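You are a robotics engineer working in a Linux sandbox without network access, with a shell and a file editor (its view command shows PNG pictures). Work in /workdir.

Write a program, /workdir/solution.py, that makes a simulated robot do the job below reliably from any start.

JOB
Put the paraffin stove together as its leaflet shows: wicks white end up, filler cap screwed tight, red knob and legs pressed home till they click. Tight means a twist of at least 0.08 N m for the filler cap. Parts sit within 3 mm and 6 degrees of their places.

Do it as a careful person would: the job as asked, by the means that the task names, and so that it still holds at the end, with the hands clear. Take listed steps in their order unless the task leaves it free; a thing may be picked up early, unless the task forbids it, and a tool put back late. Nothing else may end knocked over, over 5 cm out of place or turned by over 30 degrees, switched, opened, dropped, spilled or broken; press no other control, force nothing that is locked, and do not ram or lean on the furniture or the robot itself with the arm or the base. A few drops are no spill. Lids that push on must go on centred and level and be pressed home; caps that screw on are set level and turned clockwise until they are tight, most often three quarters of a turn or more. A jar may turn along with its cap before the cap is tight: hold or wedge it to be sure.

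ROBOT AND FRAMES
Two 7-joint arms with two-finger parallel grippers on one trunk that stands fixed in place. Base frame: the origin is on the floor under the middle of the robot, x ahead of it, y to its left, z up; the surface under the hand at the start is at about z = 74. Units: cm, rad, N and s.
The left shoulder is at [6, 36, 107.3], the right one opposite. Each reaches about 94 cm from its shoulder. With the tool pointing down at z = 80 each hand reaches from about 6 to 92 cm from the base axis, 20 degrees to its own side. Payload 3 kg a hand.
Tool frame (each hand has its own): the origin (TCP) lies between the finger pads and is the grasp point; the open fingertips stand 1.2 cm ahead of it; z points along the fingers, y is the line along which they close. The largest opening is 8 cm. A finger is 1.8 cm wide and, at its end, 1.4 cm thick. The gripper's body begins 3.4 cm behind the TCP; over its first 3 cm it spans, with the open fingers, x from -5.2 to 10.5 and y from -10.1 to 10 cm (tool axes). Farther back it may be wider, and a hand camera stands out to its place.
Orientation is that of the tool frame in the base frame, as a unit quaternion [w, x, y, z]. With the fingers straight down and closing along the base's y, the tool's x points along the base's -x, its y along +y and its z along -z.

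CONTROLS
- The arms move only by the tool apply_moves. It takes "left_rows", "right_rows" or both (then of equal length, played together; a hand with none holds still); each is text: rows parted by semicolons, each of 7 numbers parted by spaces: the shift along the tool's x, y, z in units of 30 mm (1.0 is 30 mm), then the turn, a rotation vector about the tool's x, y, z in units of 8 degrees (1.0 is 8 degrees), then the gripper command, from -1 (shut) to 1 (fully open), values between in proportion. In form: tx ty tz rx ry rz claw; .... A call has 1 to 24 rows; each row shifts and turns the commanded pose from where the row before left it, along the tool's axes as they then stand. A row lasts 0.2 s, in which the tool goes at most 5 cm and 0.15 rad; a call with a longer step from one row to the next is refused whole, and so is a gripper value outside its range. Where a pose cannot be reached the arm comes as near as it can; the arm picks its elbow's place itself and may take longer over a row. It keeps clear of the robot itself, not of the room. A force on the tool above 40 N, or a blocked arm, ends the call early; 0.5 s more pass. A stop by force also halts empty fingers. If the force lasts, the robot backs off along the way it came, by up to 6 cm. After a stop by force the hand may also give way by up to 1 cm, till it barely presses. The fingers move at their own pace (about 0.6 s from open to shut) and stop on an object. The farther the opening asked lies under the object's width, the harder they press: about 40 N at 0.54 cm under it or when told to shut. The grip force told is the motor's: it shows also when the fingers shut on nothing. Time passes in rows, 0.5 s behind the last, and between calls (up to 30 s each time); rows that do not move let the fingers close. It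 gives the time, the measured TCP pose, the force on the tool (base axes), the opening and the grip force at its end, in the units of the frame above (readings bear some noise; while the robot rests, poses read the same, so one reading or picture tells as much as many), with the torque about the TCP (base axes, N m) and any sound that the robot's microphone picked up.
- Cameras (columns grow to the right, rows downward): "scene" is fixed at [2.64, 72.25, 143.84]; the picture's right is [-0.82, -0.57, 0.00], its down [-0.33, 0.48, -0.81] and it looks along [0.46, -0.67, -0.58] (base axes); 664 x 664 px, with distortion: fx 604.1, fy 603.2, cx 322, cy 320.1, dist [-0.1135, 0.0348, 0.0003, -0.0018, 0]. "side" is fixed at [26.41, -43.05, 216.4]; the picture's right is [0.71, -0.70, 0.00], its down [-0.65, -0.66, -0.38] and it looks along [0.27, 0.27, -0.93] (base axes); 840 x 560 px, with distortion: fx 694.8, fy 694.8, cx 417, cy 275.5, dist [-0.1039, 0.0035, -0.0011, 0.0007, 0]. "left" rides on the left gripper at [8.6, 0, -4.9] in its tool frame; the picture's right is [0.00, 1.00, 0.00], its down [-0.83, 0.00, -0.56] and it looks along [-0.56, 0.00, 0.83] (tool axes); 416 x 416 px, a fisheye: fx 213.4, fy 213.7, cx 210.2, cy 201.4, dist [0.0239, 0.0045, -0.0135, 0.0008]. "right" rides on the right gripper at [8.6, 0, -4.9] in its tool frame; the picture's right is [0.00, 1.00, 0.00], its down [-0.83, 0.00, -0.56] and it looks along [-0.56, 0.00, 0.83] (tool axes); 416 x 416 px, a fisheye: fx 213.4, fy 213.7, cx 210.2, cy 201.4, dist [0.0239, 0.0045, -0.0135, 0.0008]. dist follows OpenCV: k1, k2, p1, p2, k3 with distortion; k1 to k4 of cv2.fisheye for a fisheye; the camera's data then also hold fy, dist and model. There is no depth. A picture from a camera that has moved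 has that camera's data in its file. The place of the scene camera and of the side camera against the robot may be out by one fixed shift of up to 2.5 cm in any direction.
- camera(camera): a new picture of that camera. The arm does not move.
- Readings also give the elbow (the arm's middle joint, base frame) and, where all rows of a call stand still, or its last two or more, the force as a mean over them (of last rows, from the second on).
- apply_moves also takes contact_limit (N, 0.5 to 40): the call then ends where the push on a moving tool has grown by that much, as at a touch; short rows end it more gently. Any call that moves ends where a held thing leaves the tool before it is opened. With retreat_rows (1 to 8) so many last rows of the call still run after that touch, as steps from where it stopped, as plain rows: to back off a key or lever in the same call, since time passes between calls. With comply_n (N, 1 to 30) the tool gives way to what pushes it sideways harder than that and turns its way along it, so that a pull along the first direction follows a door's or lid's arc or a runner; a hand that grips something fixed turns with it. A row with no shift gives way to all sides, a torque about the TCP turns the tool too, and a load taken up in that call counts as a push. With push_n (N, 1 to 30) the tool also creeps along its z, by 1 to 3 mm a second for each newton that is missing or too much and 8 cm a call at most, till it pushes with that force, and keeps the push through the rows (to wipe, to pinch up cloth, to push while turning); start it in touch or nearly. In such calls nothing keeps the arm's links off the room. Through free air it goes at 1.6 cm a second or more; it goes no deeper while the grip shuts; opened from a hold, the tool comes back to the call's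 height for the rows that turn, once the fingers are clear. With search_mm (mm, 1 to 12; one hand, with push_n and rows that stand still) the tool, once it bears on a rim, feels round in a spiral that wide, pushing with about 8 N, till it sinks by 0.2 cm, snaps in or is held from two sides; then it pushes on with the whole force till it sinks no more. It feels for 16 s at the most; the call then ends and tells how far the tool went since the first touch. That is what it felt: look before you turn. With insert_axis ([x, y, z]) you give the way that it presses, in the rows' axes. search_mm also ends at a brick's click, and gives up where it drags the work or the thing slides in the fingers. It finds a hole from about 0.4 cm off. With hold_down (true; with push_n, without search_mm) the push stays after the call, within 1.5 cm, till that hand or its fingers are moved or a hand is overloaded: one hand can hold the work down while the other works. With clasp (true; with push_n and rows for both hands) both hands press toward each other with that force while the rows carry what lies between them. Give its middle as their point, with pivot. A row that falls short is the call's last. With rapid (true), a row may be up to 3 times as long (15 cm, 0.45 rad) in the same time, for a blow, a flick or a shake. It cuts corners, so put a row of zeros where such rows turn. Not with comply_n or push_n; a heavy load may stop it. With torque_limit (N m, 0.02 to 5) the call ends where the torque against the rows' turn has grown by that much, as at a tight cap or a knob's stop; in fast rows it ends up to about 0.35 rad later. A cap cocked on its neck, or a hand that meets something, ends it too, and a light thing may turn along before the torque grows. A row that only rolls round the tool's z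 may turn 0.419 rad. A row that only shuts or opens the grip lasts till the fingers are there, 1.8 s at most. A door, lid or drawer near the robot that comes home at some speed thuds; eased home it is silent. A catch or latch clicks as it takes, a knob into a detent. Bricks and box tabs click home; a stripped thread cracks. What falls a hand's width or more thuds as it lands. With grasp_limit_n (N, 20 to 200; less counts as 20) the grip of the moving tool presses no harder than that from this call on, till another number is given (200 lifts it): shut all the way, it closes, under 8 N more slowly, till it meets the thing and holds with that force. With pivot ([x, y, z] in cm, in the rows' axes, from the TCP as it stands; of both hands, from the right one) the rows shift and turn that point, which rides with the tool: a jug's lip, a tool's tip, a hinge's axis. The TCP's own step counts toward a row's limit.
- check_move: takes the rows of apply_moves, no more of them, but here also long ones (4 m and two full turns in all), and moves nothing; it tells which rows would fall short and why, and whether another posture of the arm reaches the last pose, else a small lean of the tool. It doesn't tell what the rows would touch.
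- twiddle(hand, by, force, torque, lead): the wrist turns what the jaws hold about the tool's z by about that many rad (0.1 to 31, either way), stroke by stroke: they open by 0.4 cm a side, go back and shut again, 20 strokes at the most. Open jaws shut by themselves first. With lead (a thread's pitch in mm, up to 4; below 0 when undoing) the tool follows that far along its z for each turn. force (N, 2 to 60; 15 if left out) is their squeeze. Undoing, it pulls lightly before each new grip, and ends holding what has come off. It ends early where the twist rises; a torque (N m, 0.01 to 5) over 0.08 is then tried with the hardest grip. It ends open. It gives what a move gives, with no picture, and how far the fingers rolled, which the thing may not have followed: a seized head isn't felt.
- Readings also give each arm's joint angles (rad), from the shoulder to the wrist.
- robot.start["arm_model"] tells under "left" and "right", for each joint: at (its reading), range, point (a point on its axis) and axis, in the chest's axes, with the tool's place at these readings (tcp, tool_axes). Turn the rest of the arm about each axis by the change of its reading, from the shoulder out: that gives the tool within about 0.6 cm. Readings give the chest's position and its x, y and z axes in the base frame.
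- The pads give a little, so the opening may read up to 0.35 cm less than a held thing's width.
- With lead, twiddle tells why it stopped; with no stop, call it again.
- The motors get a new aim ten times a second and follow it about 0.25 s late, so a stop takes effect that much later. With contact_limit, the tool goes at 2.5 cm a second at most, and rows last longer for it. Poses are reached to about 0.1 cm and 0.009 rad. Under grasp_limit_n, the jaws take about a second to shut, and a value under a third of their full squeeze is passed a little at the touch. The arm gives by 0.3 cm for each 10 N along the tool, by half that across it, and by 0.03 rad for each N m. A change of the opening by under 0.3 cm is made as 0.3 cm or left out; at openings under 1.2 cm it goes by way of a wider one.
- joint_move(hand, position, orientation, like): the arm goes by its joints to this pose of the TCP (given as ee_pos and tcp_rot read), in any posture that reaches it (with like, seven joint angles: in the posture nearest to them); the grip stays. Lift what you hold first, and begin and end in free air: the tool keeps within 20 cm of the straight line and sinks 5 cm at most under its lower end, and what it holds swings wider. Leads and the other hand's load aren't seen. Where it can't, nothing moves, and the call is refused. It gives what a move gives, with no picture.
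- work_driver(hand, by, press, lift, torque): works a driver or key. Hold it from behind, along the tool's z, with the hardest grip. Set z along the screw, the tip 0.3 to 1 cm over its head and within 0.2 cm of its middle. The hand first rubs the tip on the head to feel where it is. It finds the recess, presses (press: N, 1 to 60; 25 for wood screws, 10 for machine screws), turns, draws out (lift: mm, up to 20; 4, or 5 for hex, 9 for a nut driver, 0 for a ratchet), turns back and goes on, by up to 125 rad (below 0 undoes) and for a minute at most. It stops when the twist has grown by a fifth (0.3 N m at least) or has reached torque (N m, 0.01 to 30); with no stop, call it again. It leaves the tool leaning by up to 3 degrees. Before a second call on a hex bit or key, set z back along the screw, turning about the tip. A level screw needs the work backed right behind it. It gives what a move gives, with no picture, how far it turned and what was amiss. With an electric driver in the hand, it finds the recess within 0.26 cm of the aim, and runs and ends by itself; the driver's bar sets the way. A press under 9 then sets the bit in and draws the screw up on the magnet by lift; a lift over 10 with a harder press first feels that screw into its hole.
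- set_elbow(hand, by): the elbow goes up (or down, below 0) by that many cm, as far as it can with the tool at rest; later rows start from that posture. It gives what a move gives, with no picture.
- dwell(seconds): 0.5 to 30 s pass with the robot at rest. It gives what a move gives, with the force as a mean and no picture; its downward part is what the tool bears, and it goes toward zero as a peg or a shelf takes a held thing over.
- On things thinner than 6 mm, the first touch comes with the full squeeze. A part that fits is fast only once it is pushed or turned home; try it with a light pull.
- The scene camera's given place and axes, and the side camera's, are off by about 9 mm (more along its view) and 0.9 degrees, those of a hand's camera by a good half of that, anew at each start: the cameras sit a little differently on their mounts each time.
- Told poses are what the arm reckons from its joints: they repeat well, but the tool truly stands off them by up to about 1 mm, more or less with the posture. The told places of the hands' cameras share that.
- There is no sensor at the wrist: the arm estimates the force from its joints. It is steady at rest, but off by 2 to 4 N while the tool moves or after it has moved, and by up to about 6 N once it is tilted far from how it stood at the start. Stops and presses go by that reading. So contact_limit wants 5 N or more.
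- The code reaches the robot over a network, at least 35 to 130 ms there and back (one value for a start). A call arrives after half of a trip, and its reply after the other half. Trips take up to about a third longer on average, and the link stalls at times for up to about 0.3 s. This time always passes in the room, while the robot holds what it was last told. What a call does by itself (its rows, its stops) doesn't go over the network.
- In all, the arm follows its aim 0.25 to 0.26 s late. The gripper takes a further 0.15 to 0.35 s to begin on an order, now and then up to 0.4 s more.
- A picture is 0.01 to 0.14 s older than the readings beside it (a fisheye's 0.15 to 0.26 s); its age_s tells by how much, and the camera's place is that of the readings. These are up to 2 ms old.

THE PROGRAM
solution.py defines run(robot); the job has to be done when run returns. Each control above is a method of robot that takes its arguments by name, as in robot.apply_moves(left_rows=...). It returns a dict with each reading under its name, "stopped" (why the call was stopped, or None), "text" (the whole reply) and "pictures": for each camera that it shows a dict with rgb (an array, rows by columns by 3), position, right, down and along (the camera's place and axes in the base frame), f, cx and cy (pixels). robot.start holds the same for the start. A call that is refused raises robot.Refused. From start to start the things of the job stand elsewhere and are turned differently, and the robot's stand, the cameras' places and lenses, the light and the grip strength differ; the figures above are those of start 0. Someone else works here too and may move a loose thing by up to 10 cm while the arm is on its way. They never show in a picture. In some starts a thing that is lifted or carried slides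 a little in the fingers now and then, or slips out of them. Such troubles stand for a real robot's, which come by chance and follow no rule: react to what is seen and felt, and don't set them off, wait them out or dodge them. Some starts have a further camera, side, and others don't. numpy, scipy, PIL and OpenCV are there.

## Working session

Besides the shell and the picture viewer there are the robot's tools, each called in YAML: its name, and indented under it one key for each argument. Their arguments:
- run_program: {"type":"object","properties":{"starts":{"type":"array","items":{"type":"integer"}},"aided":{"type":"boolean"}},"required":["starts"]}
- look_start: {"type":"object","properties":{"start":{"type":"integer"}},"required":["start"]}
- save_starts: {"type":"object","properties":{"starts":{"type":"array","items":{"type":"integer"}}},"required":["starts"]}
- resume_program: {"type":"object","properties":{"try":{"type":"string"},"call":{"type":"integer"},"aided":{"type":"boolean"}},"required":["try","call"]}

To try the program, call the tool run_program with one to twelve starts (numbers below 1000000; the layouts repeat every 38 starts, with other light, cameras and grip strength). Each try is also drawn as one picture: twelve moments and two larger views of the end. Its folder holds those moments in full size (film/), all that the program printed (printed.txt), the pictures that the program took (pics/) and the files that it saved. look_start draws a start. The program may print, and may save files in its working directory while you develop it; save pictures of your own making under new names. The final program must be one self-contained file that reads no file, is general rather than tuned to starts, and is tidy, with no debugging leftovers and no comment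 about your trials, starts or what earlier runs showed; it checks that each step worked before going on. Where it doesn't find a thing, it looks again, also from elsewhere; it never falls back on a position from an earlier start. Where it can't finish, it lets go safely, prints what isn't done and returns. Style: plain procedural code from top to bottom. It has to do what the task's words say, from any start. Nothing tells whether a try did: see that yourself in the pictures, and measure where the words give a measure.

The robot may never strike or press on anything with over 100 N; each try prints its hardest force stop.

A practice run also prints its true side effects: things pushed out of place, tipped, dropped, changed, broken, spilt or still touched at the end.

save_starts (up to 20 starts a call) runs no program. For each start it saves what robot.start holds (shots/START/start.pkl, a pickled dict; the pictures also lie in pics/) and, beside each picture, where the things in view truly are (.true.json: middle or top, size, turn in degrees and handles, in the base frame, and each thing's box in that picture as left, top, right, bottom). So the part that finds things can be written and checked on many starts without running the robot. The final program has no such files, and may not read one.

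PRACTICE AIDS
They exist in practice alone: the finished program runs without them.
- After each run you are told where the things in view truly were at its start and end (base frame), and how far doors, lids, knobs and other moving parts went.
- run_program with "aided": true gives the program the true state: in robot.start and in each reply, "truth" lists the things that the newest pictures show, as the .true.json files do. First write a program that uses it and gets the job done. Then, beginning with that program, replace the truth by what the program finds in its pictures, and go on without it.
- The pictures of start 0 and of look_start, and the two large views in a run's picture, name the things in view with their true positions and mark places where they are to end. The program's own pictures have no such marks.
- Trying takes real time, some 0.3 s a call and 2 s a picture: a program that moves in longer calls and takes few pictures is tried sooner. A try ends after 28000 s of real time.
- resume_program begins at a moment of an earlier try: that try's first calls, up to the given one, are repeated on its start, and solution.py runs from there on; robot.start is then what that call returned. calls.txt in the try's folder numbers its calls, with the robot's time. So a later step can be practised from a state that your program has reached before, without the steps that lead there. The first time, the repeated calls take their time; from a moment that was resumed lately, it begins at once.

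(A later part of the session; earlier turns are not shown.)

```bash
cd /workdir && cat src/g_room.py src/h_plan.py src/i_look.py
```

```text
# ---------------------------------------------------------------- room to move
# A solid is a row of numbers: its foot, its axes, its length, its inner and outer radius and its two half widths.

def solid(pose, length, outer=FAR, inner=-FAR, half=(FAR, FAR)):
    return np.r_[pose[0], pose[1].ravel(), length, inner, outer, half]


def solids_of(name, pose):
    part = PARTS[name]
    if name != 'pan support':
        return [solid(pose, part['height'], part['radius'], part['radius'] - part.get('wall', FAR))]
    pieces = [solid(pose, 1.75, part['radius'], part['radius'] - part['wall'])]
    for k in range(3):
        fin = (k + 0.5) * THIRD
        pieces.append(solid(compose(pose, (9.2 * flat(k * THIRD), EYE)), 1.2, 1.1))
        pieces.append(solid(compose(pose, (6.7 * flat(fin), spun(fin))), part['height'], half=(3.7, 0.2)))
    return pieces


def room(*without):
    """Everything that is known to stand on the table, apart from the loose parts at the given poses."""
    solids = [solid((UP * (TABLE - 30), EYE), 30.0)]
    if 'board' in state:
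        solids.append(solid(raised(state['board'], -5.0), 5.0, half=BOARD_HALF))
        solids.append(solid(compose(state['leaflet'], (0 * UP, turn([0, 0.56, 0]))), 31.0, half=(1.0, 22.0)))
    if 'tank' in state:
        solids += [solid(state['tank'], height, radius) for radius, height in ((12.0, 5.2), (7.8, 7.0), (2.35, 7.7))]
        for places, radius in ((TUBES, 0.8), (SOCKETS, 1.0), ([NECK], 1.1), ([SPINDLE], 0.5)):
            solids += [solid((at_height(on_tank(place), BOARD), EYE), place[2], radius) for place in places]
    for name, point in state['racks']:
        solids.append(solid((point, state['board'][1]), PARTS[name]['rack'][2], half=PARTS[name]['rack'][:2]))
    for item in state['done']:
        solids += solids_of(item[0], home_of(item))
    for name, poses in state['loose'].items():
        solids += [piece for pose in poses if all(pose is not other for other in without) for piece in solids_of(name, pose)]
    return np.array(solids)


def distances(points, solids):
    """How far each point is from the nearest solid."""
    return each_distance(points, solids).min(0)


def each_distance(points, solids):
    u, v, h = np.moveaxis((points - solids[:, None, :3]) @ solids[:, 3:12].reshape(-1, 3, 3), -1, 0)
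    length, inner, outer, a, b = solids[:, 12:].T[..., None]
    r = np.hypot(u, v)
    return np.maximum.reduce([inner - r, r - outer, np.abs(u) - a, np.abs(v) - b, -h, h - length])


def block(*bounds):
    """Points on a box's faces, so close together that no leg fits between them."""
    points = corners(*[np.linspace(low, high, math.ceil((high - low) / 1.3) + 1) for low, high in bounds])
    return points[np.isclose(points[:, :, None], bounds).any((1, 2))]


FINGER = np.array([[x, share * np.interp(z, [-2.3, -0.5], [2.7, 1.4]), z] for x in (-0.9, 0.0, 0.9)
                   for share in (0.0, 0.5, 1.0) for z in (1.2, 0.6, 0.0, -0.5, -1.1, -1.7, -2.3, -2.9)])
BODY = np.vstack([block((-2, 2), (-10.3, 10.3), (-11.1, -3.4)), block((-3.2, 3.2), (-5, 5), (-11.1, -6)),
                  block((-5.25, -3), (-1.6, 1.6), (-8.1, -4.2)), block((7.2, 11), (-1.9, 1.9), (-8.2, -4.6)),
                  block((3.2, 7.1), (-1.3, 1.3), (-9.2, -6.6))])
BALLS = np.array([[0, 0, -12, 4.9], [0, 0, -16, 4.9], [0, 0, -21, 5.5], [0, 6.5, -13, 3.0], [0, -6.5, -13, 3.0]])


def fingers(gap):
    return np.vstack([(FINGER + [0, gap / 2, 0]) * [1, side, 1] for side in (-1, 1)])


def placed(pose, points):
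    return pose[0] + points @ pose[1].T


def body_room(hand, pose, solids):
    """The least distance of the hand's body and the wrist from the solids."""
    balls = np.vstack([placed(pose, BALLS[:, :3]), wrist(hand, pose)])
    least = (distances(balls, solids) - [*BALLS[:, 3], 7.0]).min()
    near = each_distance(placed(pose, BODY[::16]), solids).min(1) < 7.5
    return min(least, distances(placed(pose, BODY), solids[near]).min() if near.any() else 3.0)


def hull_of(name):
    """Points on a part's rims and sides, in its own frame."""
    radius, height = PARTS[name]['radius'], PARTS[name]['height']
    return np.vstack([circle(UP * z, radius, 6 + int(2 * radius))[0] for z in np.linspace(0, height, 4)])


def carried(hand):
    """The fingers and what they hold, as points in the tool's frame."""
    points = fingers(max(state['jaws'][hand], float(read(hand, 'opening'))))
    return np.vstack([points, placed(state['held'][1], hull_of(state['held'][0]))]) if state['held'] else points


def route(hand, start, end, points, solids):
    """The corners of a way up, across and down that keeps clear of the solids."""
    def is_clear(pose):
        below = placed(pose, np.vstack([points, BODY]))[:, 2].min() < CRUISE
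        return not below and distances(placed(pose, points), solids).min() > 2.0 and body_room(hand, pose, solids) > 2.0

    for z in np.arange(CRUISE + 1.5, 125.0, 1.5):
        first, last = (raised(pose, max(0.0, z - pose[0][2])) for pose in (start, end))
        if all(is_clear(pose) for pose in [first] + between(hand, first, last, 2.5, 0.25)):
            break
    return [first, first, last, last, end]


def glide(hand, pose):
    """Goes over everything that is known; on the way down it stops at anything that is not."""
    way = route(hand, tool(hand), pose, carried(hand), room())
    move(hand, *way[:-1], step=3.0 if state['held'] else 4.5)
    if way[-2][0][2] > pose[0][2] + 0.01:
        lower(hand, pose, 1.5, 16)


def is_aloft(pose):
    return pose[0][2] > ALOFT - 1.0


def aloft(hand, pose):
    """A pose high in free air, on the way from the shoulder to the given one."""
    p = at_height(shoulder(hand) + 45.0 * flat(bearing(pose[0] - shoulder(hand))), ALOFT)
    return pose if is_aloft(pose) else (p, upright(yaw_and_lean(hand, pose)[0]))


def wound_up(hand):
    return abs(read(hand, 'joint angles')[2]) > 1.1


def unwind(hand, pose):
    """Goes by the joints to a pose aloft and ends with the elbow upright."""
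    way, yaw = bearing(pose[0] - shoulder(hand)), yaw_and_lean(hand, pose)[0]
    call('joint_move', hand=hand, position=list(pose[0]), orientation=list(np.roll(Rotation.from_matrix(pose[1]).as_quat(), 1)),
         like=[-SIDE[hand] * way, -0.2, 0.0, 2.1, 0.0, 1.4, SIDE[hand] * (yaw - way)])
    note('unwind', read(hand, 'joint angles'), tool(hand)[0], state['held'] and state['held'][0], state['reading']['stopped'])
    if state['reading']['stopped']:
        raise Trouble(state['reading']['stopped'])


def go(hand, pose):
    """Goes to a pose; long ways are made by the joints, since straight ones wind the arm up."""
    if is_aloft(pose) or is_aloft(tool(hand)) or wound_up(hand):
        if not is_aloft(tool(hand)):
            glide(hand, aloft(hand, tool(hand)))
        try_to(unwind, hand, aloft(hand, pose))
    if misses(hand, pose) > 0.15:
        glide(hand, pose)


def park(hand):
    """Brings the hand well away from the work."""
    rest = vec(32.0, 56.0 * SIDE[hand], ALOFT + 2.0), DOWN
    if misses(hand, rest) > 3.0:
        go(hand, rest)


def use(hand):
    """Takes the other hand out of the way and makes this one ready."""
    park(OTHER[hand])
    state['hand'] = hand
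    if wound_up(hand):
        go(hand, aloft(hand, tool(hand)))


def nearer_hand(point):
    return min(SIDE, key=lambda hand: norm(point - shoulder(hand)))


def view(hand, pose):
    """Takes a picture from the pose, or from the nearest one that is free and in reach."""
    solids = room()
    for _ in range(60):
        inward = unit(at_height(shoulder(hand) - pose[0], 0.0))
        if not 23.0 < stretch(hand, pose) < 69.0:
            pose = pose[0] + inward * np.sign(stretch(hand, pose) - 46.0), pose[1]
        elif min(distances(placed(pose, carried(hand)), solids).min(), body_room(hand, pose, solids)) < 2.5:
            pose = raised(pose, 1.0)
    use(hand)
    go(hand, pose)
    return look(hand)


# ---------------------------------------------------------------- choosing a grip
# A grip is the tool's pose in the frame of the part; the tool may lean about the line along which the fingers close.

def grip_of(beside, height, lean, back):
    R = DOWN @ turn([0.0, lean, 0.0])
    return vec(*beside, height) - back * R[:, 2], R


def shallowness(name, height, lying):
    """A cost for grips that take in less of a part than the best one does, or in which a lying leg would sag."""
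    short = abs(height - (7.0 if lying and name == 'leg' else PARTS[name]['grips'][0]))
    return short + 4.0 * short ** 2 * (name in SQUAT)


def grips_for(name, source, target):
    """The ways to hold a part, as (cost, beside, height, lean, back), the cheapest first."""
    part = PARTS[name]
    lying = [tilt_of(pose) > 1.0 for pose in (source, target)]
    heights, backs = part['grips'], (0.0, 0.25, 0.5, 0.8) if any(lying) or name in SQUAT else (0.0,)
    if any(lying) and name in RACKED:
        heights, backs = part['level_grips'], (0.0, 0.5, 0.9, 1.1, 1.2, 1.3, 1.4, 1.5, 1.6, 1.68)
    besides = [(0, 0), (0.45, 0), (-0.45, 0)] if name in SQUAT and not any(lying) else part.get('beside', [(0, 0)])
    if all(lying):
        heights = [part['height'] / 2 + shift for shift in ((0.0, -1.3, 1.0) if name in RACKED else (0.0,))]
        leans = [(2.0 * abs(lean), math.pi / 2 + lean) for lean in (0.0, -0.3, 0.3, -0.6, 0.6)]
    elif any(lying):
        leans = [(0.0, lean) for lean in (0.8, 0.95, 1.1, 1.3)] + [(0.0, 0.6)] * lying[1]
    else:
        leans = [(2.0 * lean, lean) for lean in [0.0, 0.15, 0.3, 0.5] + [0.7, 0.9] * (name in RACKED)]
    return sorted({(cost + shallowness(name, height + back, any(lying)) + (0.5 * bool(j) if name in SQUAT else 0.1 * j), beside, height, sign * lean, back)
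                   for cost, lean in leans for sign in (-1, 1) for height in heights
                   for j, beside in enumerate(besides) for back in backs
                   if (back - 1.2) * abs(math.tan(lean)) <= 0.5})


def pose_cost(hand, pose, gap, solids, own):
    """How awkward a pose is; the fingers, open by gap, have to get there from above past the part's own solids."""
    if pose[1][2, 2] > -0.22 or abs(pose[1][2, 1]) > 0.65 or not 21.5 < stretch(hand, pose) < 71.3:
        return math.inf
    twist = abs(yaw_and_lean(hand, pose)[0] - easy_yaw(hand, pose[0]))
    if twist > 2.5 or bend(hand, pose) < -0.3:
        return math.inf
    tips = distances(placed(raised(pose, 0.35), fingers(gap)), solids).min() if gap else 1.0
    lowest = distances(placed(pose, fingers(gap)), solids).min() if tips < 0.6 else 0.2
    inside = placed(pose, corners((-0.8, 0.8), np.linspace(-0.5, 0.5, 9) * (gap or 0.0), (0.9,)))
    if lowest < 0.03 or gap and ((distances(inside, solids) < 0.03) & (distances(inside, own) > 0.05)).any():
        return math.inf
    if gap and distances(np.vstack([placed(raised(pose, 0.7 * k), fingers(gap)) for k in range(1, 5)]), own).min() < 0.15:
        return math.inf
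    body, near_part = body_room(hand, pose, solids), body_room(hand, pose, own)
    if body < 0.4 or near_part < 0.25:
        return math.inf
    return (0.25 * max(0.0, abs(stretch(hand, pose) - 46.5) - 20.5) + 2.0 * max(0.0, 0.4 - bend(hand, pose)) + 0.1 * twist ** 2
            + 0.4 * angle(-UP, pose[1][:, 2]) + 3.0 * max(0.0, 0.6 - tips) + 1.5 * max(0.0, 1.5 - body)
            + max(0.0, 0.8 - near_part) + 15.0 * max(0.0, 0.15 - lowest))


def tried_before(pose):
    """A cost for poses like those that have led to trouble with this part."""
    return sum(max(0.0, 1.5 - 2.0 * norm(turn_of(R.T @ pose[1]))) for p, R in state['tried'] if norm(p - pose[0]) < 2.0)


def ways_to_hold(hand, name, pose, grip, gap, solids, sweeps=(0.0,)):
    """The three best turns of a grip about the part's axis, as (cost, pose of the tool)."""
    own = np.array(solids_of(name, pose))
    spins = (np.arange(3) + 0.5) * THIRD if name == 'pan support' else np.arange(36) * math.pi / 18
    if name == 'pan support' and grip[0][0] < 0:
        spins = spins + math.pi
    ways = []
    for spin in spins:
        poses = [compose((pose[0], pose[1] @ spun(spin - sweep)), grip) for sweep in sweeps]
        ways.append((max(pose_cost(hand, each, gap, solids, own) for each in poses) + tried_before(poses[0]), poses[0]))
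    return sorted((way for way in ways if way[0] < math.inf), key=lambda way: way[0])[:3]


def open_gap(name):
    return min(8.0, PARTS[name]['width'] + (3.0 if 'wall' in PARTS[name] else 1.7 if name != 'inner sleeve' else 3.0))


def ways_home(hand, name, home, grip, solids):
    """The walls of the sleeves leave no more room between them than the fingers take."""
    return ways_to_hold(hand, name, home, grip, None if 'wall' in PARTS[name] else PARTS[name]['width'] + 1.0, solids)


def ways_down(hand, name, target, beside, height, lean, back, solids):
    """A squat part may be let go a little short of its resting pose, since it tips the rest of the way."""
    lying = tilt_of(target) > 1.0
    plumb = math.copysign(lying * math.pi / 2, lean)
    for left in (0.0, 0.15, 0.3) + (0.45, 0.62) * (not lying) if name in SQUAT else (0.0,):
        grip = grip_of(beside, height, lean + np.clip(plumb - lean, -left, left), back)
        rest = raised(target, PARTS[name]['radius'] * math.sin(left))
        ways = ways_to_hold(hand, name, rest, grip, PARTS[name]['width'] + 1.0, solids)
        if ways or left >= abs(plumb - lean):
            return [(cost + 2.0 * left, pose) for cost, pose in ways]
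    return []


def plans(name, source, target, final, known=None):
    """Ways to take a part from one pose to another, as (cost, hand, grip, pick pose, put pose), the best first.

    known keeps the ways of picking it up from one call to the next.
    """
    solids, found, known = room(source), [], {} if known is None else known
    if tilt_of(source) > 2.4:
        source, target = flipped(name, source), flipped(name, target)
    for cost, *hold in grips_for(name, source, target):
        grip = grip_of(*hold)
        if len(found) > 12 and cost > min(plan[0] for plan in found):
            break
        for hand in SIDE:
            if (hand, *hold) not in known:
                known[(hand, *hold)] = ways_to_hold(hand, name, source, grip, open_gap(name), solids)
            picks = known[(hand, *hold)]
            if picks:
                puts = ways_home(hand, name, target, grip, solids) if final else ways_down(hand, name, target, *hold, solids)
                found += [(cost + a + b + 0.01 * norm(pick[0] - shoulder(hand)), hand, grip, pick, put)
                          for a, pick in picks for b, put in puts]
    return sorted(found, key=lambda plan: plan[0])


def way_home(hand, item):
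    """The tool's pose for the seat, with the part held as it is."""
    name, inside = state['held']
    grip = inverse(inside)
    if name == 'pan support':
        grip = compose((0 * UP, spun(-bearing(grip[0]))), grip)
    for _, put in ways_home(hand, name, home_of(item), grip, room()):
        if in_reach(hand, [raised(put, PARTS[name]['hover']), put]):
            return put
    raise Trouble('the %s cannot reach its place as it is held' % name)


def hover_over(name, source, pick):
    """The pose over the grip at which the fingers are clear of the part."""
    top = placed(source, hull_of(name))[:, 2].max()
    return raised(pick, top + 2.0 - placed(pick, fingers(open_gap(name)))[:, 2].min())


def workable(name, source, found, hover):
    """The first of the plans whose whole way the arm can go."""
    for plan in found[:40]:
        _, hand, grip, pick, put = plan
        over, load = hover_over(name, source, pick), placed(inverse(grip), hull_of(name))
        way = route(hand, pick, raised(put, hover), np.vstack([fingers(PARTS[name]['width']), load]), room(source))
        use(hand)
        if is_aloft(tool(hand)) and norm(tool(hand)[0] - aloft(hand, pick)[0]) > 5.0:
            go(hand, aloft(hand, pick))
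        if in_reach(hand, [raised(over, max(0.0, CRUISE + 3.0 - over[0][2])), pick, *way[1::2], put]):
            return plan
    return None


def free_spots(name, source):
    """Free places on the board that both hands can get at, the best first."""
    part = PARTS[name]
    size = part['radius'] if name in SQUAT or tilt_of(source) < 1.0 else math.hypot(part['radius'], part['height'] / 2)
    xs, ys = (np.arange(size + 2.0 - half, half - size - 2.0, 1.5) for half in BOARD_HALF)
    points = placed(state['board'], corners(xs, ys, (1.0,)))
    space = distances(points, room(source)[2:]) - size
    far = np.max([np.linalg.norm(points - shoulder(hand), axis=1) for hand in SIDE], 0)
    scores = np.minimum(space, 6.0) - 0.3 * np.maximum(far, 70.0) - 0.02 * np.linalg.norm(points - source[0], axis=1)
    spots = []
    for k in np.argsort(-scores):
        if space[k] > 1.2 and len(spots) < 12 and all(norm(points[k] - spot) > 6.0 for spot in spots):
            spots.append(points[k])
    return [at_height(spot, BOARD) for spot in spots]


def leads_on(item, target, spots):
    """Tells whether a part that rests at the target can be taken to the stove or, if squat and lying, stood up."""
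    name, known = item[0], {}
    if name in SQUAT and tilt_of(target) > 1.0:
        return any(plans(name, target, (spot, EYE), False, known) for spot in spots[:4])
    return any(plan[0] < 9.0 for plan in plans(name, target, home_of(item), True))


def plan_rest(item, source):
    """A plan that sets the part down on the board, on its way to the stove, and its pose there."""
    name, spots, known = item[0], free_spots(item[0], source), {}
    standing = [[(spot, EYE)] for spot in spots]
    lying = [[lying_pose(name, spot, k * math.pi / 6) for k in range(12)] for spot in spots]
    if tilt_of(source) > 2.4:
        choices = lying + [[flipped(name, (spot, EYE))] for spot in spots if norm(spot - source[0]) > 8.0]
    elif tilt_of(source) > 1.0 or name in RACKED:
        choices = standing * (name in SQUAT) + lying
    else:
        choices = standing
    for targets in choices:
        options = [(plans(name, source, target, False, known), target) for target in targets]
        for found, target in sorted((option for option in options if option[0]), key=lambda option: option[0][0][0]):
            plan = (tilt_of(source) > 2.4 or leads_on(item, target, spots)) and workable(name, source, found, 3.0)
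            if plan:
                return [(plan, target)]
    return []


# ---------------------------------------------------------------- looking round

def eye_pose(eye, yaw, lean):
    R = upright(yaw) @ turn([0.0, lean, 0.0])
    return eye - R @ LENS, R


def sweep(hand, middle, round_):
    """Pictures of one side of the table; every round takes them from other places."""
    shift = 5.0 * flat(2.4 * round_) * (round_ > 0)
    views = [(-16, 16, 0.0), (-12, 42, 0.0), (2, 54, -1.1), (6, 28, 0.0), (-4, 16, 0.9)]
    return [view(hand, eye_pose(vec(middle[0] + x, middle[1] + y * SIDE[hand], 106.0) + shift, yaw * SIDE[hand], 0.3))
            for x, y, yaw in views]


def fit_tank(shots, mount=False):
    """Finds the tank anew, wherever it stands; tells whether it was seen."""
    middle, _ = tank_middle(shots)
    guess = at_height(middle, BOARD), spun(tank_yaw(shots, middle))
    screens = [(at_height(middle, foot[2]), *rest) for foot, *rest in screens_but(None)[1:]] if state['done'] else []
    pose, quality = fit(shots, tank_outline, guess, [2, 2, 0.02, 1e-3, 1e-3, 0.1], (16, 12, 8, 6, 4, 3, 2, 2, 2),
                        screens, mount=mount)
    note('tank', pose[0], round(bearing(pose[1][:, 0]), 3), round(quality, 2))
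    if quality > 0.4:
        state['tank'] = pose
    return quality > 0.4


def calibrate(hand, middle):
    """Looks at the tank from five sides, to learn where it stands and how the camera sits on the hand."""
    side = SIDE[hand]
    views = [(0.0, 6, 13, 0.0), (-1.2 * side, 5, 9, 0.0), (0.0, 0, 9, 0.4), (side, 5, 9, 0.0), (0.0, 3, 7, 0.0)]
    for round_ in range(4):
        state['mount'][hand] = np.zeros(6)
        shots = [view(hand, view_pose(at_height(middle, BOARD + 7.0), yaw + 0.15 * round_, ahead, above, (0.0, lean)))
                 for yaw, ahead, above, lean in views]
        if (fit_tank(shots, mount=True) and norm((state['tank'][0] - middle)[:2]) < 5.0
                and all(fit([shot], tank_outline, state['tank'], [1e-3] * 6, (2,))[1] > 0.45 for shot in shots)):
            state['balance'][hand] = white_balance(shots, state['tank'][0])
            return
        middle = tank_middle(shots + sweep(hand, middle, round_))[0]
    raise Trouble('the tank was not found')


def take_stock(shots, name, middle, reach, doubt=1.0):
    """Replaces what is known of the parts of one kind round a middle by what the pictures show."""
    others = [pose for pose in state['loose'][name] if (np.abs(middle_of(name, pose) - middle)[:2] > reach).any()]
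    found = candidates(shots, name, middle, reach)
    note('stock', name, *['%s t%.2f q%.2f s%.2f;' % (pose[0].round(2).tolist(), tilt_of(pose), q, s) for pose, q, s in found[max(0, missing(name) - 1):missing(name) + 1]])
    seen = [pose for pose, quality, _ in found if quality > doubt * PARTS[name]['sure']
            and all(norm(pose[0] - other[0]) > 2.0 for other in others)][:missing(name)]
    state['loose'][name] = (seen + others)[:missing(name)]
    for pose in seen if name in RACKED else ():
        if tilt_of(pose) < 0.1 and past_edge(pose[0])[0] < -1.0 and all(norm(pose[0] - point) > 1.0 for _, point in state['racks']):
            state['racks'].append((name, at_height(pose[0], BOARD)))
    return seen


def survey():
    """Looks over the whole table; a part that it does not show is still looked for where it was."""
    shots = sweep('right', state['tank'][0], state['surveys']) + sweep('left', state['tank'][0], state['surveys'])
    state['surveys'] += 1
    if not refit_tank(shots):
        fit_tank(shots)
    if 'board' not in state:
        state['board'] = find_board(shots)
        state['leaflet'] = find_leaflet(shots)
    for name in filter(missing, PARTS):
        before = state['loose'][name]
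        seen = take_stock(shots, name, state['board'][0], np.add(BOARD_HALF, 17.0), 0.9 if name in RACKED else 0.55)
        unseen = [pose for pose in before if all(norm(pose[0] - other[0]) > 2.0 for other in seen)]
        state['loose'][name] = (seen + unseen)[:missing(name)]


def end_roughness(shot, name, pose, z):
    """How uneven an end of a lying part looks, and how squarely the camera sees it."""
    radius = PARTS[name]['radius']
    disc = placed(pose, np.vstack([circle(UP * z, share * radius, 16)[0] for share in (0.1, 0.3, 0.5, 0.7)]))
    pixels = project(shot, disc)
    square = unit(camera(shot)[0] - disc.mean(0)) @ pose[1][:, 2] * (1 if z else -1)
    light = np.log(sample(shot['rgb'], pixels).sum(1) + 20.0)
    return float(light.std()), max(0.0, square - 0.2) * (sample(shot['clear'], pixels).min() > 0.9)


def closed_end_up(hand, name, pose):
    """A lying part's pose with z towards its closed end, which is plain where the open one is not."""
    middle, axis, height = middle_of(name, pose), pose[1][:, 2], PARTS[name]['height']
    vote = 0.0
    for sign in (-1, 1):
        yaw = easy_yaw(hand, middle) + np.clip(wrap(bearing(-sign * axis) - easy_yaw(hand, middle)), -2.4, 2.4)
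        shot = view(hand, view_pose(middle + sign * axis * height / 2, yaw, 0.0, 4.0))
        for z in (0.0, height):
            roughness, weight = end_roughness(shot, name, pose, z)
            note('end', sign, z, round(roughness, 3), round(weight, 2))
            vote += weight * math.log(roughness / 0.08 + 0.1) * (-1 if z else 1)
    return pose if vote > 0 else flipped(name, pose)


def look_closely(name, pose):
    """Looks at a part from three sides; returns its pose if it is there."""
    middle = middle_of(name, pose)
    hand = nearer_hand(middle)
    top = at_height(middle, placed(pose, hull_of(name))[:, 2].max())
    shots = [view(hand, view_pose(top, easy_yaw(hand, middle) + yaw, 1.0, 6.0 + 0.6 * PARTS[name]['radius']))
             for yaw in (-1.7, 0.0, 1.7)]
    seen = take_stock(shots, name, middle, (12.0, 12.0))
    near = [k for k, other in enumerate(seen) if norm((middle_of(name, other) - middle)[:2]) < 2.5]
    if not near:
        return None
    pose = seen[near[0]]
    pose = flipped(name, pose) if tilt_of(pose) > 2.4 and name in SQUAT else pose
    if tilt_of(pose) > 1.0 and name not in RACKED:
        p, R = closed_end_up(hand, name, pose)
        fits = [fit_part(shots, name, (p + slide * R[:, 2], R), LEVEL) for slide in (0.0, -0.6, 0.6)]
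        pose = max(fits, key=lambda result: result[1])[0]
    elif name in SQUAT and min(end_roughness(shot, name, pose, PARTS[name]['height'])[0] for shot in shots) > 0.12:
        note('NOTE upside down', [end_roughness(shot, name, pose, PARTS[name]['height'])[0] for shot in shots])
        pose = flipped(name, pose)
    state['loose'][name][near[0]] = pose
    return pose


def locate(name, attempt):
    """The pose of the part to take next: one that leans comes first, one that lies last."""
    for _ in range(6):
        known = sorted(state['loose'][name], key=lambda pose: (
            2 * (tilt_of(pose) > 1.0) - has_fallen(name, pose), round(norm(pose[0] - state['tank'][0]))))
        if not known:
            survey()
            continue
        pose = known[attempt // 3 % len(known)]
        if name not in RACKED or attempt or has_fallen(name, pose):
            pose = look_closely(name, pose)
        if pose:
            return pose
    raise Trouble('no %s was found' % name)
```

```bash
cd /workdir && cat src/j_work.py src/dbg.py
```

```text
# ---------------------------------------------------------------- taking a part
# state['held'] is the name of the part in the hand and its pose in the tool's frame, or None.

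def is_holding(hand, name):
    width = PARTS[name]['width']
    return state['jaws'][hand] == 0 and -min(0.35, 0.6 * width) < read(hand, 'opening') - width < 0.18


def last_look(hand, name, source, over):
    """Makes sure that the part is still there and corrects its place across the line of sight."""
    middle, solids = middle_of(name, source), room(source)
    poses = [over] + [view_pose(over[0], easy_yaw(hand, middle) + yaw, 0.0, 2.0) for yaw in (0, -0.8, 0.8, -1.6, 1.6, -2.4, 2.4)]
    free = [pose for pose in poses if distances(np.linspace(placed(pose, LENS), middle, 40)[:-3], solids).min() > 0.4]
    if free and free[0] is not over:
        shot = view(hand, free[0])
    else:
        go(hand, over)
        shot = look(hand)
    seen, quality = fit([shot], outline_of(name, has_fallen(name, source)), source, [1.0, 1.0, 0.01, 1e-3, 1e-3, 1e-3],
                        (8, 6, 4, 3, 2, 2), screens_but(name))
    note('pick', name, seen[0], 'shift', seen[0] - source[0], round(quality, 2))
    if quality < 0.8 * PARTS[name]['sure'] or norm(seen[0] - source[0]) > 0.9:
        raise Trouble('the %s is not where it was' % name)
    across = unit(np.cross(UP, middle - shot['eye']))
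    return source[0] + across * ((seen[0] - source[0]) @ across), source[1]


def pick(hand, name, source, pose):
    inside = compose(inverse(pose), source)
    use(hand)
    jaws(hand, open_gap(name))
    seen = last_look(hand, name, source, hover_over(name, source, pose))
    pose = compose(seen, inverse(inside))
    state['tried'].append(pose)
    if norm(tool(hand)[0] - hover_over(name, seen, pose)[0]) > 1.0:
        go(hand, hover_over(name, seen, pose))
    move(hand, hover_over(name, seen, pose))
    for height in (1.0, 0.0):
        lower(hand, raised(pose, height), 0.5, 12)
    jaws(hand, 0.0)
    note('grip', read(hand, 'opening'))
    if not is_holding(hand, name):
        raise Trouble('the fingers did not close on the %s' % name)
    state['loose'][name] = [other for other in state['loose'][name] if other is not source]
    state['held'], state['taken from'] = (name, inside), seen


def in_hand(shot):
    """A picture with its camera's place, and what can hide the held part, given in the tool's frame."""
    p, R = inverse(shot['tool'])
    screens = [(p + R @ foot, R @ axis, *size) for foot, axis, *size in screens_but(None)]
    return {**shot, 'eye': p + R @ shot['eye'], 'axes': R @ shot['axes'], 'screens': screens}


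def past_held(shot):
    """A picture with the held part masked out."""
    clear = shot['clear'].copy()
    if state['held'] and state['held'][0] != 'pan support':
        name, inside = state['held']
        pixels = project(shot, placed(compose(shot['tool'], inside), hull_of(name)))
        cv2.fillConvexPoly(clear, cv2.convexHull(pixels.astype(np.int32)), 0)
    return {**shot, 'clear': cv2.erode(clear, np.ones((5, 5), np.uint8))}


def refit_held(hand, shots):
    """Corrects the held part's pose in the hand: it may have slid along its axis and, if it lay, have sagged."""
    name, inside = state['held']
    if not is_holding(hand, name):
        raise Trouble('the %s has slipped out of the fingers' % name)
    slack = [0.3, 0.05, 0.3, 0.08, 0.08, 0.08] if 'wall' in PARTS[name] else [0.1, 0.02, 0.1, 0.003, 0.03, 0.003]
    guesses = [(inside[0] - slide * inside[1][:, 2], inside[1]) for slide in (0.0, 0.5, -0.5, 1.0)]
    tips = UP * (name in RACKED and tilt_of(state['taken from']) > 1.0)
    for sag in (-0.24, -0.16, -0.08, 0.08, 0.16, 0.24) if tips.any() else ():
        guesses.append(compose((tips, turn([0.0, sag, 0.0])), (inside[0] - tips, inside[1])))
    shots = [in_hand(shot) for shot in shots]
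    fits = [fit(shots, outline_of(name, True), guess, slack, (8, 6, 4, 3, 2, 2), about=(tips, EYE)) for guess in guesses]
    pose, quality = max(fits, key=lambda result: result[1] + 0.12 * (result is fits[0]))
    change = compose(pose, inverse(inside))
    note('held', change[0], turn_of(change[1]), round(quality, 2))
    if quality > 0.7 * PARTS[name]['sure']:
        state['held'] = name, pose


def let_go(hand):
    """Opens the fingers a little and lifts them off."""
    if state['jaws'][hand] == 0:
        jaws(hand, read(hand, 'opening') + 1.0)
    state['held'] = None
    move(hand, raised(tool(hand), 5.0), step=0.8)


def press(hand, force, rows, **options):
    """Pushes straight down with the given force."""
    stopped = play(hand, still(rows), push_n=force, insert_axis=list(-tool(hand)[1][2]), **options)['stopped']
    if stopped and 'search_mm' not in options:
        raise Trouble(stopped)


def ease(hand, force):
    """Takes back what the arm has given under a push."""
    play(hand, rows_through(hand, [raised(tool(hand), 0.028 * force)], 0.3) + still(1))


def put_down(hand, pose, resting):
    """Sets the held part down off the stove, where it is expected to come to rest."""
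    name = state['held'][0]
    go(hand, raised(pose, 3.0))
    if not touch(hand, raised(pose, 1.0), 0.5, 8):
        touch(hand, raised(pose, -0.5), 0.2, 5)
    if name in RACKED and tool(hand)[0][2] > pose[0][2] + 0.7:
        press(hand, 8, 4, search_mm=5)
    note('down', tool(hand)[0] - pose[0])
    let_go(hand)
    state['loose'][name].append(resting)


# ---------------------------------------------------------------- putting a part on the stove

def refit_tank(shots):
    """Corrects the tank's pose as these pictures show it; tells whether they show it near where it was."""
    p, R = state['tank']
    pose, quality = fit([past_held(shot) for shot in shots], tank_outline, (at_height(p, BOARD), spun(bearing(R[:, 0]))),
                        [0.5, 0.5, 0.05, 1e-4, 1e-4, 0.02], (8, 6, 4, 3, 2, 2), screens_but(None)[1:])
    note('tank', pose[0], 'shift', pose[0] - p, round(bearing(pose[1][:, 0]) - bearing(R[:, 0]), 4), round(quality, 2))
    if quality > 0.4:
        state['tank'] = pose
    return quality > 0.4


def find_tank_again(hand):
    for round_ in range(3):
        middle = tank_middle([past_held(shot) for shot in round_tank(hand, state['tank'][0], 22.0, round_)])[0]
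        if fit_tank([past_held(shot) for shot in round_tank(hand, middle, 13.0, round_)]):
            return
    raise Trouble('the tank was not found again')


def round_tank(hand, middle, distance, round_):
    """Pictures of the tank from three sides."""
    yaws = easy_yaw(hand, middle) + 0.2 * round_ + vec(-1.9, 0.0, 1.9)
    return [view(hand, eye_pose(at_height(middle, 101.0) - distance * flat(yaw), yaw, 0.0)) for yaw in yaws]


def overview_pose(hand, item, over):
    """A second place from which the camera sees the seat past the held part."""
    name = item[0]
    yaw, easy = yaw_and_lean(hand, over)[0], easy_yaw(hand, over[0])
    if name == 'leg' and angle(-UP, over[1][:, 2]) > 0.6:
        return raised(over, 8.0)
    if name == 'leg':
        yaws = [easy + wrap(bearing(state['tank'][0] - seat_of(item)) + by - easy) for by in (-0.6, 0.0, 0.6)]
        yaw = max(yaws, key=lambda other: min(abs(other - yaw), 0.8) - 9.0 * (abs(other - easy) > 2.5))
        return at_height(seat_of(item), over[0][2]), upright(yaw)
    ahead = 7.0 + PARTS[name]['radius'] * ('wall' in PARTS[name])
    return view_pose(at_height(state['tank'][0], over[0][2]), yaw, ahead, 4.0)


def aim(item, R):
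    """The tool's pose, turned about as R is, that sets the held part upright on its seat."""
    foot, axes = state['held'][1]
    R = swing(R @ axes[:, 2], UP) @ R
    if item[0] == 'pan support':
        R = spun(wrap(3 * (bearing(home_of(item)[1][:, 0]) - bearing(R @ axes[:, 0]))) / 3) @ R
    return seat_of(item) - R @ foot, R


def line_up(hand, item, put):
    """Brings the held part over its seat, by what the camera shows of both; returns the tool's pose for the seat."""
    hover = PARTS[item[0]]['hover']
    for _ in range(3):
        shots = [view(hand, overview_pose(hand, item, raised(put, hover)))]
        if has_fallen(item[0], state['taken from']):
            refit_held(hand, shots)
            put = aim(item, put[1])
        go(hand, raised(put, hover))
        shots.append(look(hand))
        refit_held(hand, shots)
        if refit_tank(shots):
            put = aim(item, put[1])
            move(hand, raised(put, hover))
            return put
        find_tank_again(hand)
        put = way_home(hand, item)
    raise Trouble('the tank cannot be made out')


def insert(hand, item, put, aside):
    """Lowers the held part into its guide, feeling round for it if need be; tells whether it has gone in."""
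    part = PARTS[item[0]]
    depth = part['entry'] - part['seat']
    put = put[0] + aside * unit(at_height(put[1][:, 0], 0.0)), put[1]
    if not touch(hand, raised(put, depth + 1.2), 0.5, 8) and not touch(hand, raised(put, depth + 0.5), 0.3, 8):
        spy('over', item[0], hand)
        touch(hand, raised(put, -0.4), 0.2, 5)
        note('touch', tool(hand)[0] - put[0])
        for options in ({}, {'search_mm': 4}):
            if tool(hand)[0][2] - put[0][2] > part['caught']:
                press(hand, 9, 4, **options)
                note('search', options, tool(hand)[0] - put[0], brief())
    return tool(hand)[0][2] - put[0][2] <= part['caught']


def click_home(hand, item):
    """Presses until the part clicks; where no click is heard, a light pull tells whether it is fast."""
    for force in (16, 22, 28):
        if 'snap' not in state['heard']:
            press(hand, force, 6)
            note('press', force, tool(hand)[0], state['heard'].split())
    press(hand, 14, 3)
    ease(hand, 14)
    if 'snap' not in state['heard']:
        pressed = tool(hand)
        if not touch(hand, raised(pressed, 0.6), 0.1, 7):
            raise Trouble('the %s did not click' % item[0])
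        move(hand, pressed, step=0.2)
    state['fast'].add(item)


def collar_rise(shots, foot):
    """How far the upper end of a wick's brass lies above where it would with the wick at this foot; FAR for no wick."""
    heights, profile = np.arange(2.0, 6.0, 0.1), 0.0
    for shot in shots:
        front = foot + 0.4 * unit(at_height(camera(shot)[0] - foot, 0.0))
        profile = profile + sample(tint(shot, 'brass'), project(shot, front + np.outer(heights, UP))) / len(shots)
    fall = profile[:-4] - profile[4:]
    return heights[2 + np.argmax(fall)] - 3.55 if fall.max() > 0.22 else FAR


def over_seat(item, yaw):
    return view_pose(seat_of(item) + UP * PARTS[item[0]]['height'], yaw, 1.0, 6.0)


def inspect(hand, item, height):
    """Looks at a seat from several sides. A part that is home counts as done; of one that is only near, the pose is returned."""
    name, part = item[0], PARTS[item[0]]
    yaw, easy = yaw_and_lean(hand, tool(hand))[0], easy_yaw(hand, tool(hand)[0])
    shots = [look(hand)]
    state['done'].add(item)
    for by in (1.3, 2.4, 0.6):
        shots.append(view(hand, over_seat(item, yaw - math.copysign(by, yaw - easy))))
        refit_tank(shots)
        home = raised(home_of(item), height - part['seat'])
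        rises = [min(collar_rise(shots, home[0]), 1.5)] if name == 'wick' else [0.0, 0.7, 1.4]
        fits = [fit_part(shots, name, raised(home, z), [0.2, 0.2, 0.3, 0.03, 0.03, 0.03]) for z in rises]
        pose, quality = max(fits, key=lambda result: result[1] - 0.1 * norm(result[0][0] - home[0]))
        off = middle_of(name, pose) - middle_of(name, home)
        note('home', off, round(tilt_of(pose), 3), round(quality, 2), round(rises[0], 2))
        spy('end', name, hand)
        if name in CLICKING:
            sits = item in state['fast']
        elif name == 'wick':
            sits = abs(rises[0]) < 0.3
        else:
            sits = quality > 0.42 and np.abs(off).max() < 0.4 and tilt_of(pose) < 0.08
        if sits:
            return None
    state['done'].remove(item)
    if part['places'] == [MIDDLE]:
        fits += [fit_part(shots, name, raised(home, z), FREE, (16, 12, 8, 6, 4, 3, 2, 2)) for z in (0.5, 1.5)]
    pose, quality = max(fits, key=lambda result: result[1] - 0.1 * norm(result[0][0] - home[0]))
    note('NOTE stray', pose[0] - home[0], round(tilt_of(pose), 3), [round(q, 2) for _, q in fits])
    return pose if quality > 0.42 else None


def check_home(hand, item, height):
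    inspect(hand, item, height)
    if item not in state['done']:
        raise Trouble('the %s does not sit in its place' % item[0])


def look_on_stove(item):
    """A part that has slipped or has not gone home may be on the stove; returns its pose if it has to be taken again."""
    name, hand = item[0], nearer_hand(seat_of(item))
    state['loose'][name] = [pose for pose in state['loose'][name] if norm((pose[0] - state['tank'][0])[:2]) > 12.0]
    state['done'].add(item)
    view(hand, over_seat(item, easy_yaw(hand, seat_of(item)) + 1.0))
    pose = inspect(hand, item, PARTS[name]['seat'])
    if pose:
        state['loose'][name] = [pose] + state['loose'][name][:missing(name) - 1]
    return pose


def put_on(hand, item, put):
    """Sets the held part into its guide; where it does not go in, it is lined up anew and tried a little aside."""
    for aside in (0.0, 0.0, 0.5, -0.5):
        put = line_up(hand, item, put)
        if insert(hand, item, put, aside):
            return
        move(hand, raised(tool(hand), 2.0), step=0.5)
    raise Trouble('the %s does not go into its place' % item[0])


def screw(hand, pose):
    """Turns the cap stroke by stroke until it is tight; one that binds at once is cocked and is turned back."""
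    for _ in range(32):
        reply = call('twiddle', hand=hand, by=STROKE, force=15, torque=0.13, lead=2)
        state['turned'] += float(reply['fingers rolled'])
        if reply['stopped']:
            note('screw', round(state['turned'], 1), reply['stopped'], tool(hand)[0] - pose[0])
        if 'rose to the torque' in str(reply['stopped']):
            if state['turned'] > 4.0:
                state['jaws'][hand] = float(read(hand, 'opening'))
                return
            call('twiddle', hand=hand, by=-state['turned'] - 0.3, force=30, lead=-2)
            state['turned'] = 0.0
            jaws(hand, open_gap('filler cap'))
        state['jaws'][hand] = float(read(hand, 'opening'))
        move(hand, (at_height(pose[0], tool(hand)[0][2]), pose[1]), contact_limit=15)
    raise Trouble('the filler cap does not get tight')


def tighten(item, attempt):
    """Screws the cap down that sits on the neck."""
    name, solids = item[0], room()
    ways = [(cost + height + 0.5 * (hand != state['hand']), hand, pose) for hand in SIDE for height in (1.8, 2.0, 2.2, 2.5)
            for cost, pose in ways_to_hold(hand, name, home_of(item), grip_of((0, 0), height, 0.0, 0.0), open_gap(name), solids,
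                                           (0.0, STROKE / 2, STROKE))]
    if not ways:
        raise Trouble('the filler cap is out of reach')
    _, hand, pose = min(ways, key=lambda way: way[0])
    note('PLAN', ('tighten', 0), hand, 'lean 0', pose[0] - seat_of(item))
    grip = compose(inverse(state['tank']), pose)
    if not refit_tank(round_tank(hand, state['tank'][0], 13.0, attempt)):
        find_tank_again(hand)
    pose = compose(state['tank'], grip)
    state['tried'].append(pose)
    jaws(hand, open_gap(name))
    go(hand, raised(pose, 3.0))
    lower(hand, pose, 0.5, 12)
    jaws(hand, 0.0)
    if not is_holding(hand, name):
        raise Trouble('the fingers did not close on the filler cap')
    screw(hand, pose)
    let_go(hand)
    check_home(hand, item, PARTS[name]['home'])
    state['tight'] = True


def draw_tank_near():
    """Slides the tank a little towards the robot, by a leg socket, if its neck is beyond the reach of both hands."""
    neck = on_tank(NECK)
    hand = nearer_hand(neck + vec(0.0, 3.0, 0.0))
    if min(norm((neck - shoulder(each))[:2]) for each in SIDE) < 79.2:
        return
    way = min(4.5, norm((neck - shoulder(hand))[:2]) - 78.0) * unit(at_height(shoulder(hand) - neck, 0.0))
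    socket = max((on_tank(place) for place in SOCKETS), key=lambda point: point @ way)
    yaw = bearing(socket - state['tank'][0])
    pose = at_height(socket, BOARD + 6.8), upright(easy_yaw(hand, socket) + wrap(2 * (yaw - easy_yaw(hand, socket))) / 2)
    use(hand)
    jaws(hand, 3.8)
    go(hand, raised(pose, 3.0))
    lower(hand, pose, 0.4, 12)
    jaws(hand, 0.0)
    note('NOTE socket', read(hand, 'opening'))
    move(hand, (pose[0] + way, pose[1]), step=0.3, contact_limit=25)
    let_go(hand)
    state['tank'] = state['tank'][0] + way, state['tank'][1]
    find_tank_again(hand)


# ---------------------------------------------------------------- the job

def choose(item, source):
    """A plan for the part, and the pose in which it will rest on the board if it cannot go to the stove at once."""
    name = item[0]
    direct = not (name in SQUAT and tilt_of(source) > 0.1)
    plan = direct and workable(name, source, plans(name, source, home_of(item), True), PARTS[name]['hover'])
    options = [(plan, None)] * bool(plan)
    if not plan or name in SQUAT and plan[0] > 4.0:
        options += plan_rest(item, source)
    if not options:
        raise Trouble('there is no way to take the %s' % name)
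    return min(options, key=lambda option: option[0][0] + 1.5 * bool(option[1]))


def bring_on(item, source):
    """Takes a part to its place on the stove or to a rest on the way there."""
    name = item[0]
    plan, resting = choose(item, source)
    tell_plan(item if resting is None else ('rest', resting[0]), source, plan)
    _, hand, _, grip_pose, put = plan
    pick(hand, name, source, grip_pose)
    state['heard'] = ''
    off = source[0] - seat_of(item)
    if name not in CLICKING or norm(off[:2]) > 0.4 or off[2] > PARTS[name]['caught']:
        move(hand, raised(tool(hand), 3.0), step=0.6)
        if resting:
            return put_down(hand, put, resting)
        put_on(hand, item, put)
    if name in CLICKING:
        click_home(hand, item)
    let_go(hand)
    check_home(hand, item, PARTS[name]['seat'])


def put_back(hand, attempt):
    """Sets the held part down where it came from or, failing that, on a free place as it rested there."""
    name, inside = state['held']
    resting = state['taken from']
    touch(hand, raised(tool(hand), 2.5), 0.5, 16)
    if attempt:
        spot = free_spots(name, resting)[attempt - 1]
        turned = spun(yaw_and_lean(hand, tool(hand))[0] - yaw_and_lean(hand, compose(resting, inverse(inside)))[0])
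        resting = lying_pose(name, spot, bearing(turned @ resting[1][:, 2])) if tilt_of(resting) > 1.0 else (spot, turned)
    put_down(hand, compose(resting, inverse(inside)), resting)


def recover():
    """Gets the working hand empty and clear."""
    hand = state['hand']
    for attempt in range(4):
        if state['held'] and is_holding(hand, state['held'][0]):
            try_to(put_back, hand, attempt)
    if state['held']:
        state['loose'][state['held'][0]].append(state['taken from'])
    try_to(let_go, hand)


def try_to(step, *arguments):
    try:
        step(*arguments)
    except Trouble as trouble:
        print('Passing over:', trouble)


def insist(step, *arguments, attempts=6):
    """Tries a step until it works; the step is told how often it has failed."""
    for attempt in range(attempts):
        try:
            return step(*arguments, attempt)
        except Trouble as trouble:
            print('Trying again:', trouble)
            note('TROUBLE', arguments, trouble, brief())
            recover()
    raise Trouble('too many tries have failed')


def get_to_know(hand, attempt):
    pictures = state['robot'].start['pictures']
    middle = state['tank'][0] if 'tank' in state else tank_middle([make_shot(each, pictures[each]) for each in SIDE])[0]
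    calibrate(hand, middle)


def prepare(attempt):
    survey()
    if any(len(state['loose'][name]) < missing(name) for name in PARTS):
        survey()
    draw_tank_near()


def assemble(item, attempt):
    """Gets one part home; after a failure it first looks where things are now."""
    stray = attempt and look_on_stove(item)
    if attempt and not stray and item not in state['done']:
        survey()
    for _ in range(6):
        if item in state['done']:
            state['tried'] = []
            return
        bring_on(item, stray or locate(item[0], attempt))
        stray = None
    raise Trouble('the %s cannot be brought to the stove' % item[0])


def run(robot):
    state.update(robot=robot, reading=robot.start, heard='', hand='left', held=None, done=set(), fast=set(), racks=[], tried=[], tight=False, turned=0.0,
                 surveys=0, loose={name: [] for name in PARTS}, jaws={hand: 8.0 for hand in SIDE}, mount={hand: np.zeros(6) for hand in SIDE},
                 balance={hand: np.ones(3, np.float32) for hand in SIDE})
    items = [(name, k) for name in PARTS for k in range(len(PARTS[name]['places']))]
    try:
        if not resume():
            for hand in SIDE:
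                insist(get_to_know, hand, attempts=2)
            insist(prepare, attempts=2)
            checkpoint()
        for item in items:
            if item not in state['done']:
                insist(assemble, item, attempts=ATTEMPTS)
                if item[0] == 'filler cap':
                    insist(tighten, item, attempts=3)
                checkpoint()
    except Trouble as trouble:
        print('Stopped:', trouble)
    for hand in (state['hand'], OTHER[state['hand']]):
        try_to(park, hand)
    undone = [name for name in PARTS if missing(name) or name == 'filler cap' and not state['tight']]
    print('Not done: ' + ', '.join(undone) if undone else 'The stove is put together.')


import pickle, time
np.set_printoptions(precision=2, suppress=True, linewidth=200)
DBG = dict(n=0, calls=0, log=open('log.txt', 'w'))
def note(*a):
    print('%4.0f' % state['reading'].get('time_s', 0), 'p%d' % DBG['n'], *a, file=DBG['log'], flush=True)
def look(hand):
    r = state['robot'].camera(camera=hand); s = make_shot(hand, r['pictures'][hand])
    DBG['n'] += 1
    d = {k: v for k, v in s.items() if k not in ('layers', 'clear', 'rgb')}
    d['raw'] = np.array(r['pictures'][hand]['rgb']).astype(np.uint8); d['truth'] = r.get('truth'); d['state'] = snapshot()
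    pickle.dump(d, open('p%03d.pkl' % DBG['n'], 'wb'))
    return s
def snapshot():
    return pickle.loads(pickle.dumps({k: v for k, v in state.items() if k not in ('robot', 'reading')}))
def checkpoint():
    pickle.dump(snapshot(), open('cp_%02d.pkl' % len(state['done']), 'wb')); note('checkpoint', len(state['done']))
def brief():
    skip = ('time_s', 'left_', 'right_', 'chest', 'left joints', 'right joints', 'stopped in', 'truth')
    return ' | '.join(l for l in state['reading']['text'].split('\n') if not l.startswith(skip))[:300]
def tell_plan(item, source, plan):
    c, hand, grip, pk, pt = plan
    note('PLAN', item, hand, 'cost %.2f' % c, 'src', source[0], 'tilt %.2f' % tilt_of(source), 'grip', grip[0], 'lean %.2f' % angle(-UP, grip[1][:, 2]),
         'yaws %.2f %.2f' % (yaw_and_lean(hand, pk)[0], yaw_and_lean(hand, pt)[0]), 'stretch %.1f %.1f' % (stretch(hand, pk), stretch(hand, pt)))
TN = {'filler cap': 'filler cap', 'wick': 'wick', 'leg': 'stove leg', 'inner sleeve': 'inner flame sleeve', 'outer sleeve': 'outer flame sleeve', 'heat shield': 'heat shield', 'pan support': 'pan support', 'red knob': 'knob'}
def spy(label, name, hand):
    if 'truth' not in state['robot'].start: return
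    T = state['robot'].camera(camera=hand).get('truth') or []
    p = tool(hand)[0]
    c = sorted((t for t in T if TN[name] in t['name']), key=lambda t: norm(np.array(t['centre']) - p))[:1]
    note('  spy', label, [(t['centre'], t['tilt']) for t in c], 'thought', middle_of(name, compose(tool(hand), state['held'][1])) if state['held'] else '', [(t['centre'], t['yaw']) for t in T if 'tank' in t['name']])
ATTEMPTS = 5
def resume():
    import os
    if not os.path.exists('/workdir/resume.txt') or state['robot'].start['time_s'] < 1: return False
    d, n = open('/workdir/resume.txt').read().split()
    state.update(pickle.load(open('/workdir/runs/%s/cp_%02d.pkl' % (d, int(n)), 'rb'))); call('dwell', seconds=0.5); note('checkpoint', 0); return True
_call = call
DBG['j'] = open('joints.txt', 'w')
def call(name, **arguments):
    r = _call(name, **arguments)
    for h in SIDE:
        if h + '_rows' in arguments or arguments.get('hand') == h:
            print('%.0f' % r['time_s'], h, name, *['%.3f' % v for v in [*r[h + '_joint angles'], *r[h + '_ee_pos'], *r[h + '_tcp_rot'], *r[h + '_elbow']]], 'short' if 'out of reach' in r['text'] else '', file=DBG['j'], flush=True)
    return r
def in_reach(hand, poses):
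    rows = rows_through(hand, poses, 200.0, 1.1)
    try: t = state['robot'].check_move(**{hand + '_rows': as_text(hand, rows)})['text']
    except state['robot'].Refused as e: t = str(e)
    ok = 'every row is in reach' in t
    DBG['calls'] = 0 if ok else DBG['calls'] + 1
    if 0 < DBG['calls'] < 4: note('NOTE CM', hand, len(rows), [p[0].round(0).tolist() for p in poses], t.split('truth')[0][:300].replace('\n', ' | '))
    return ok
```

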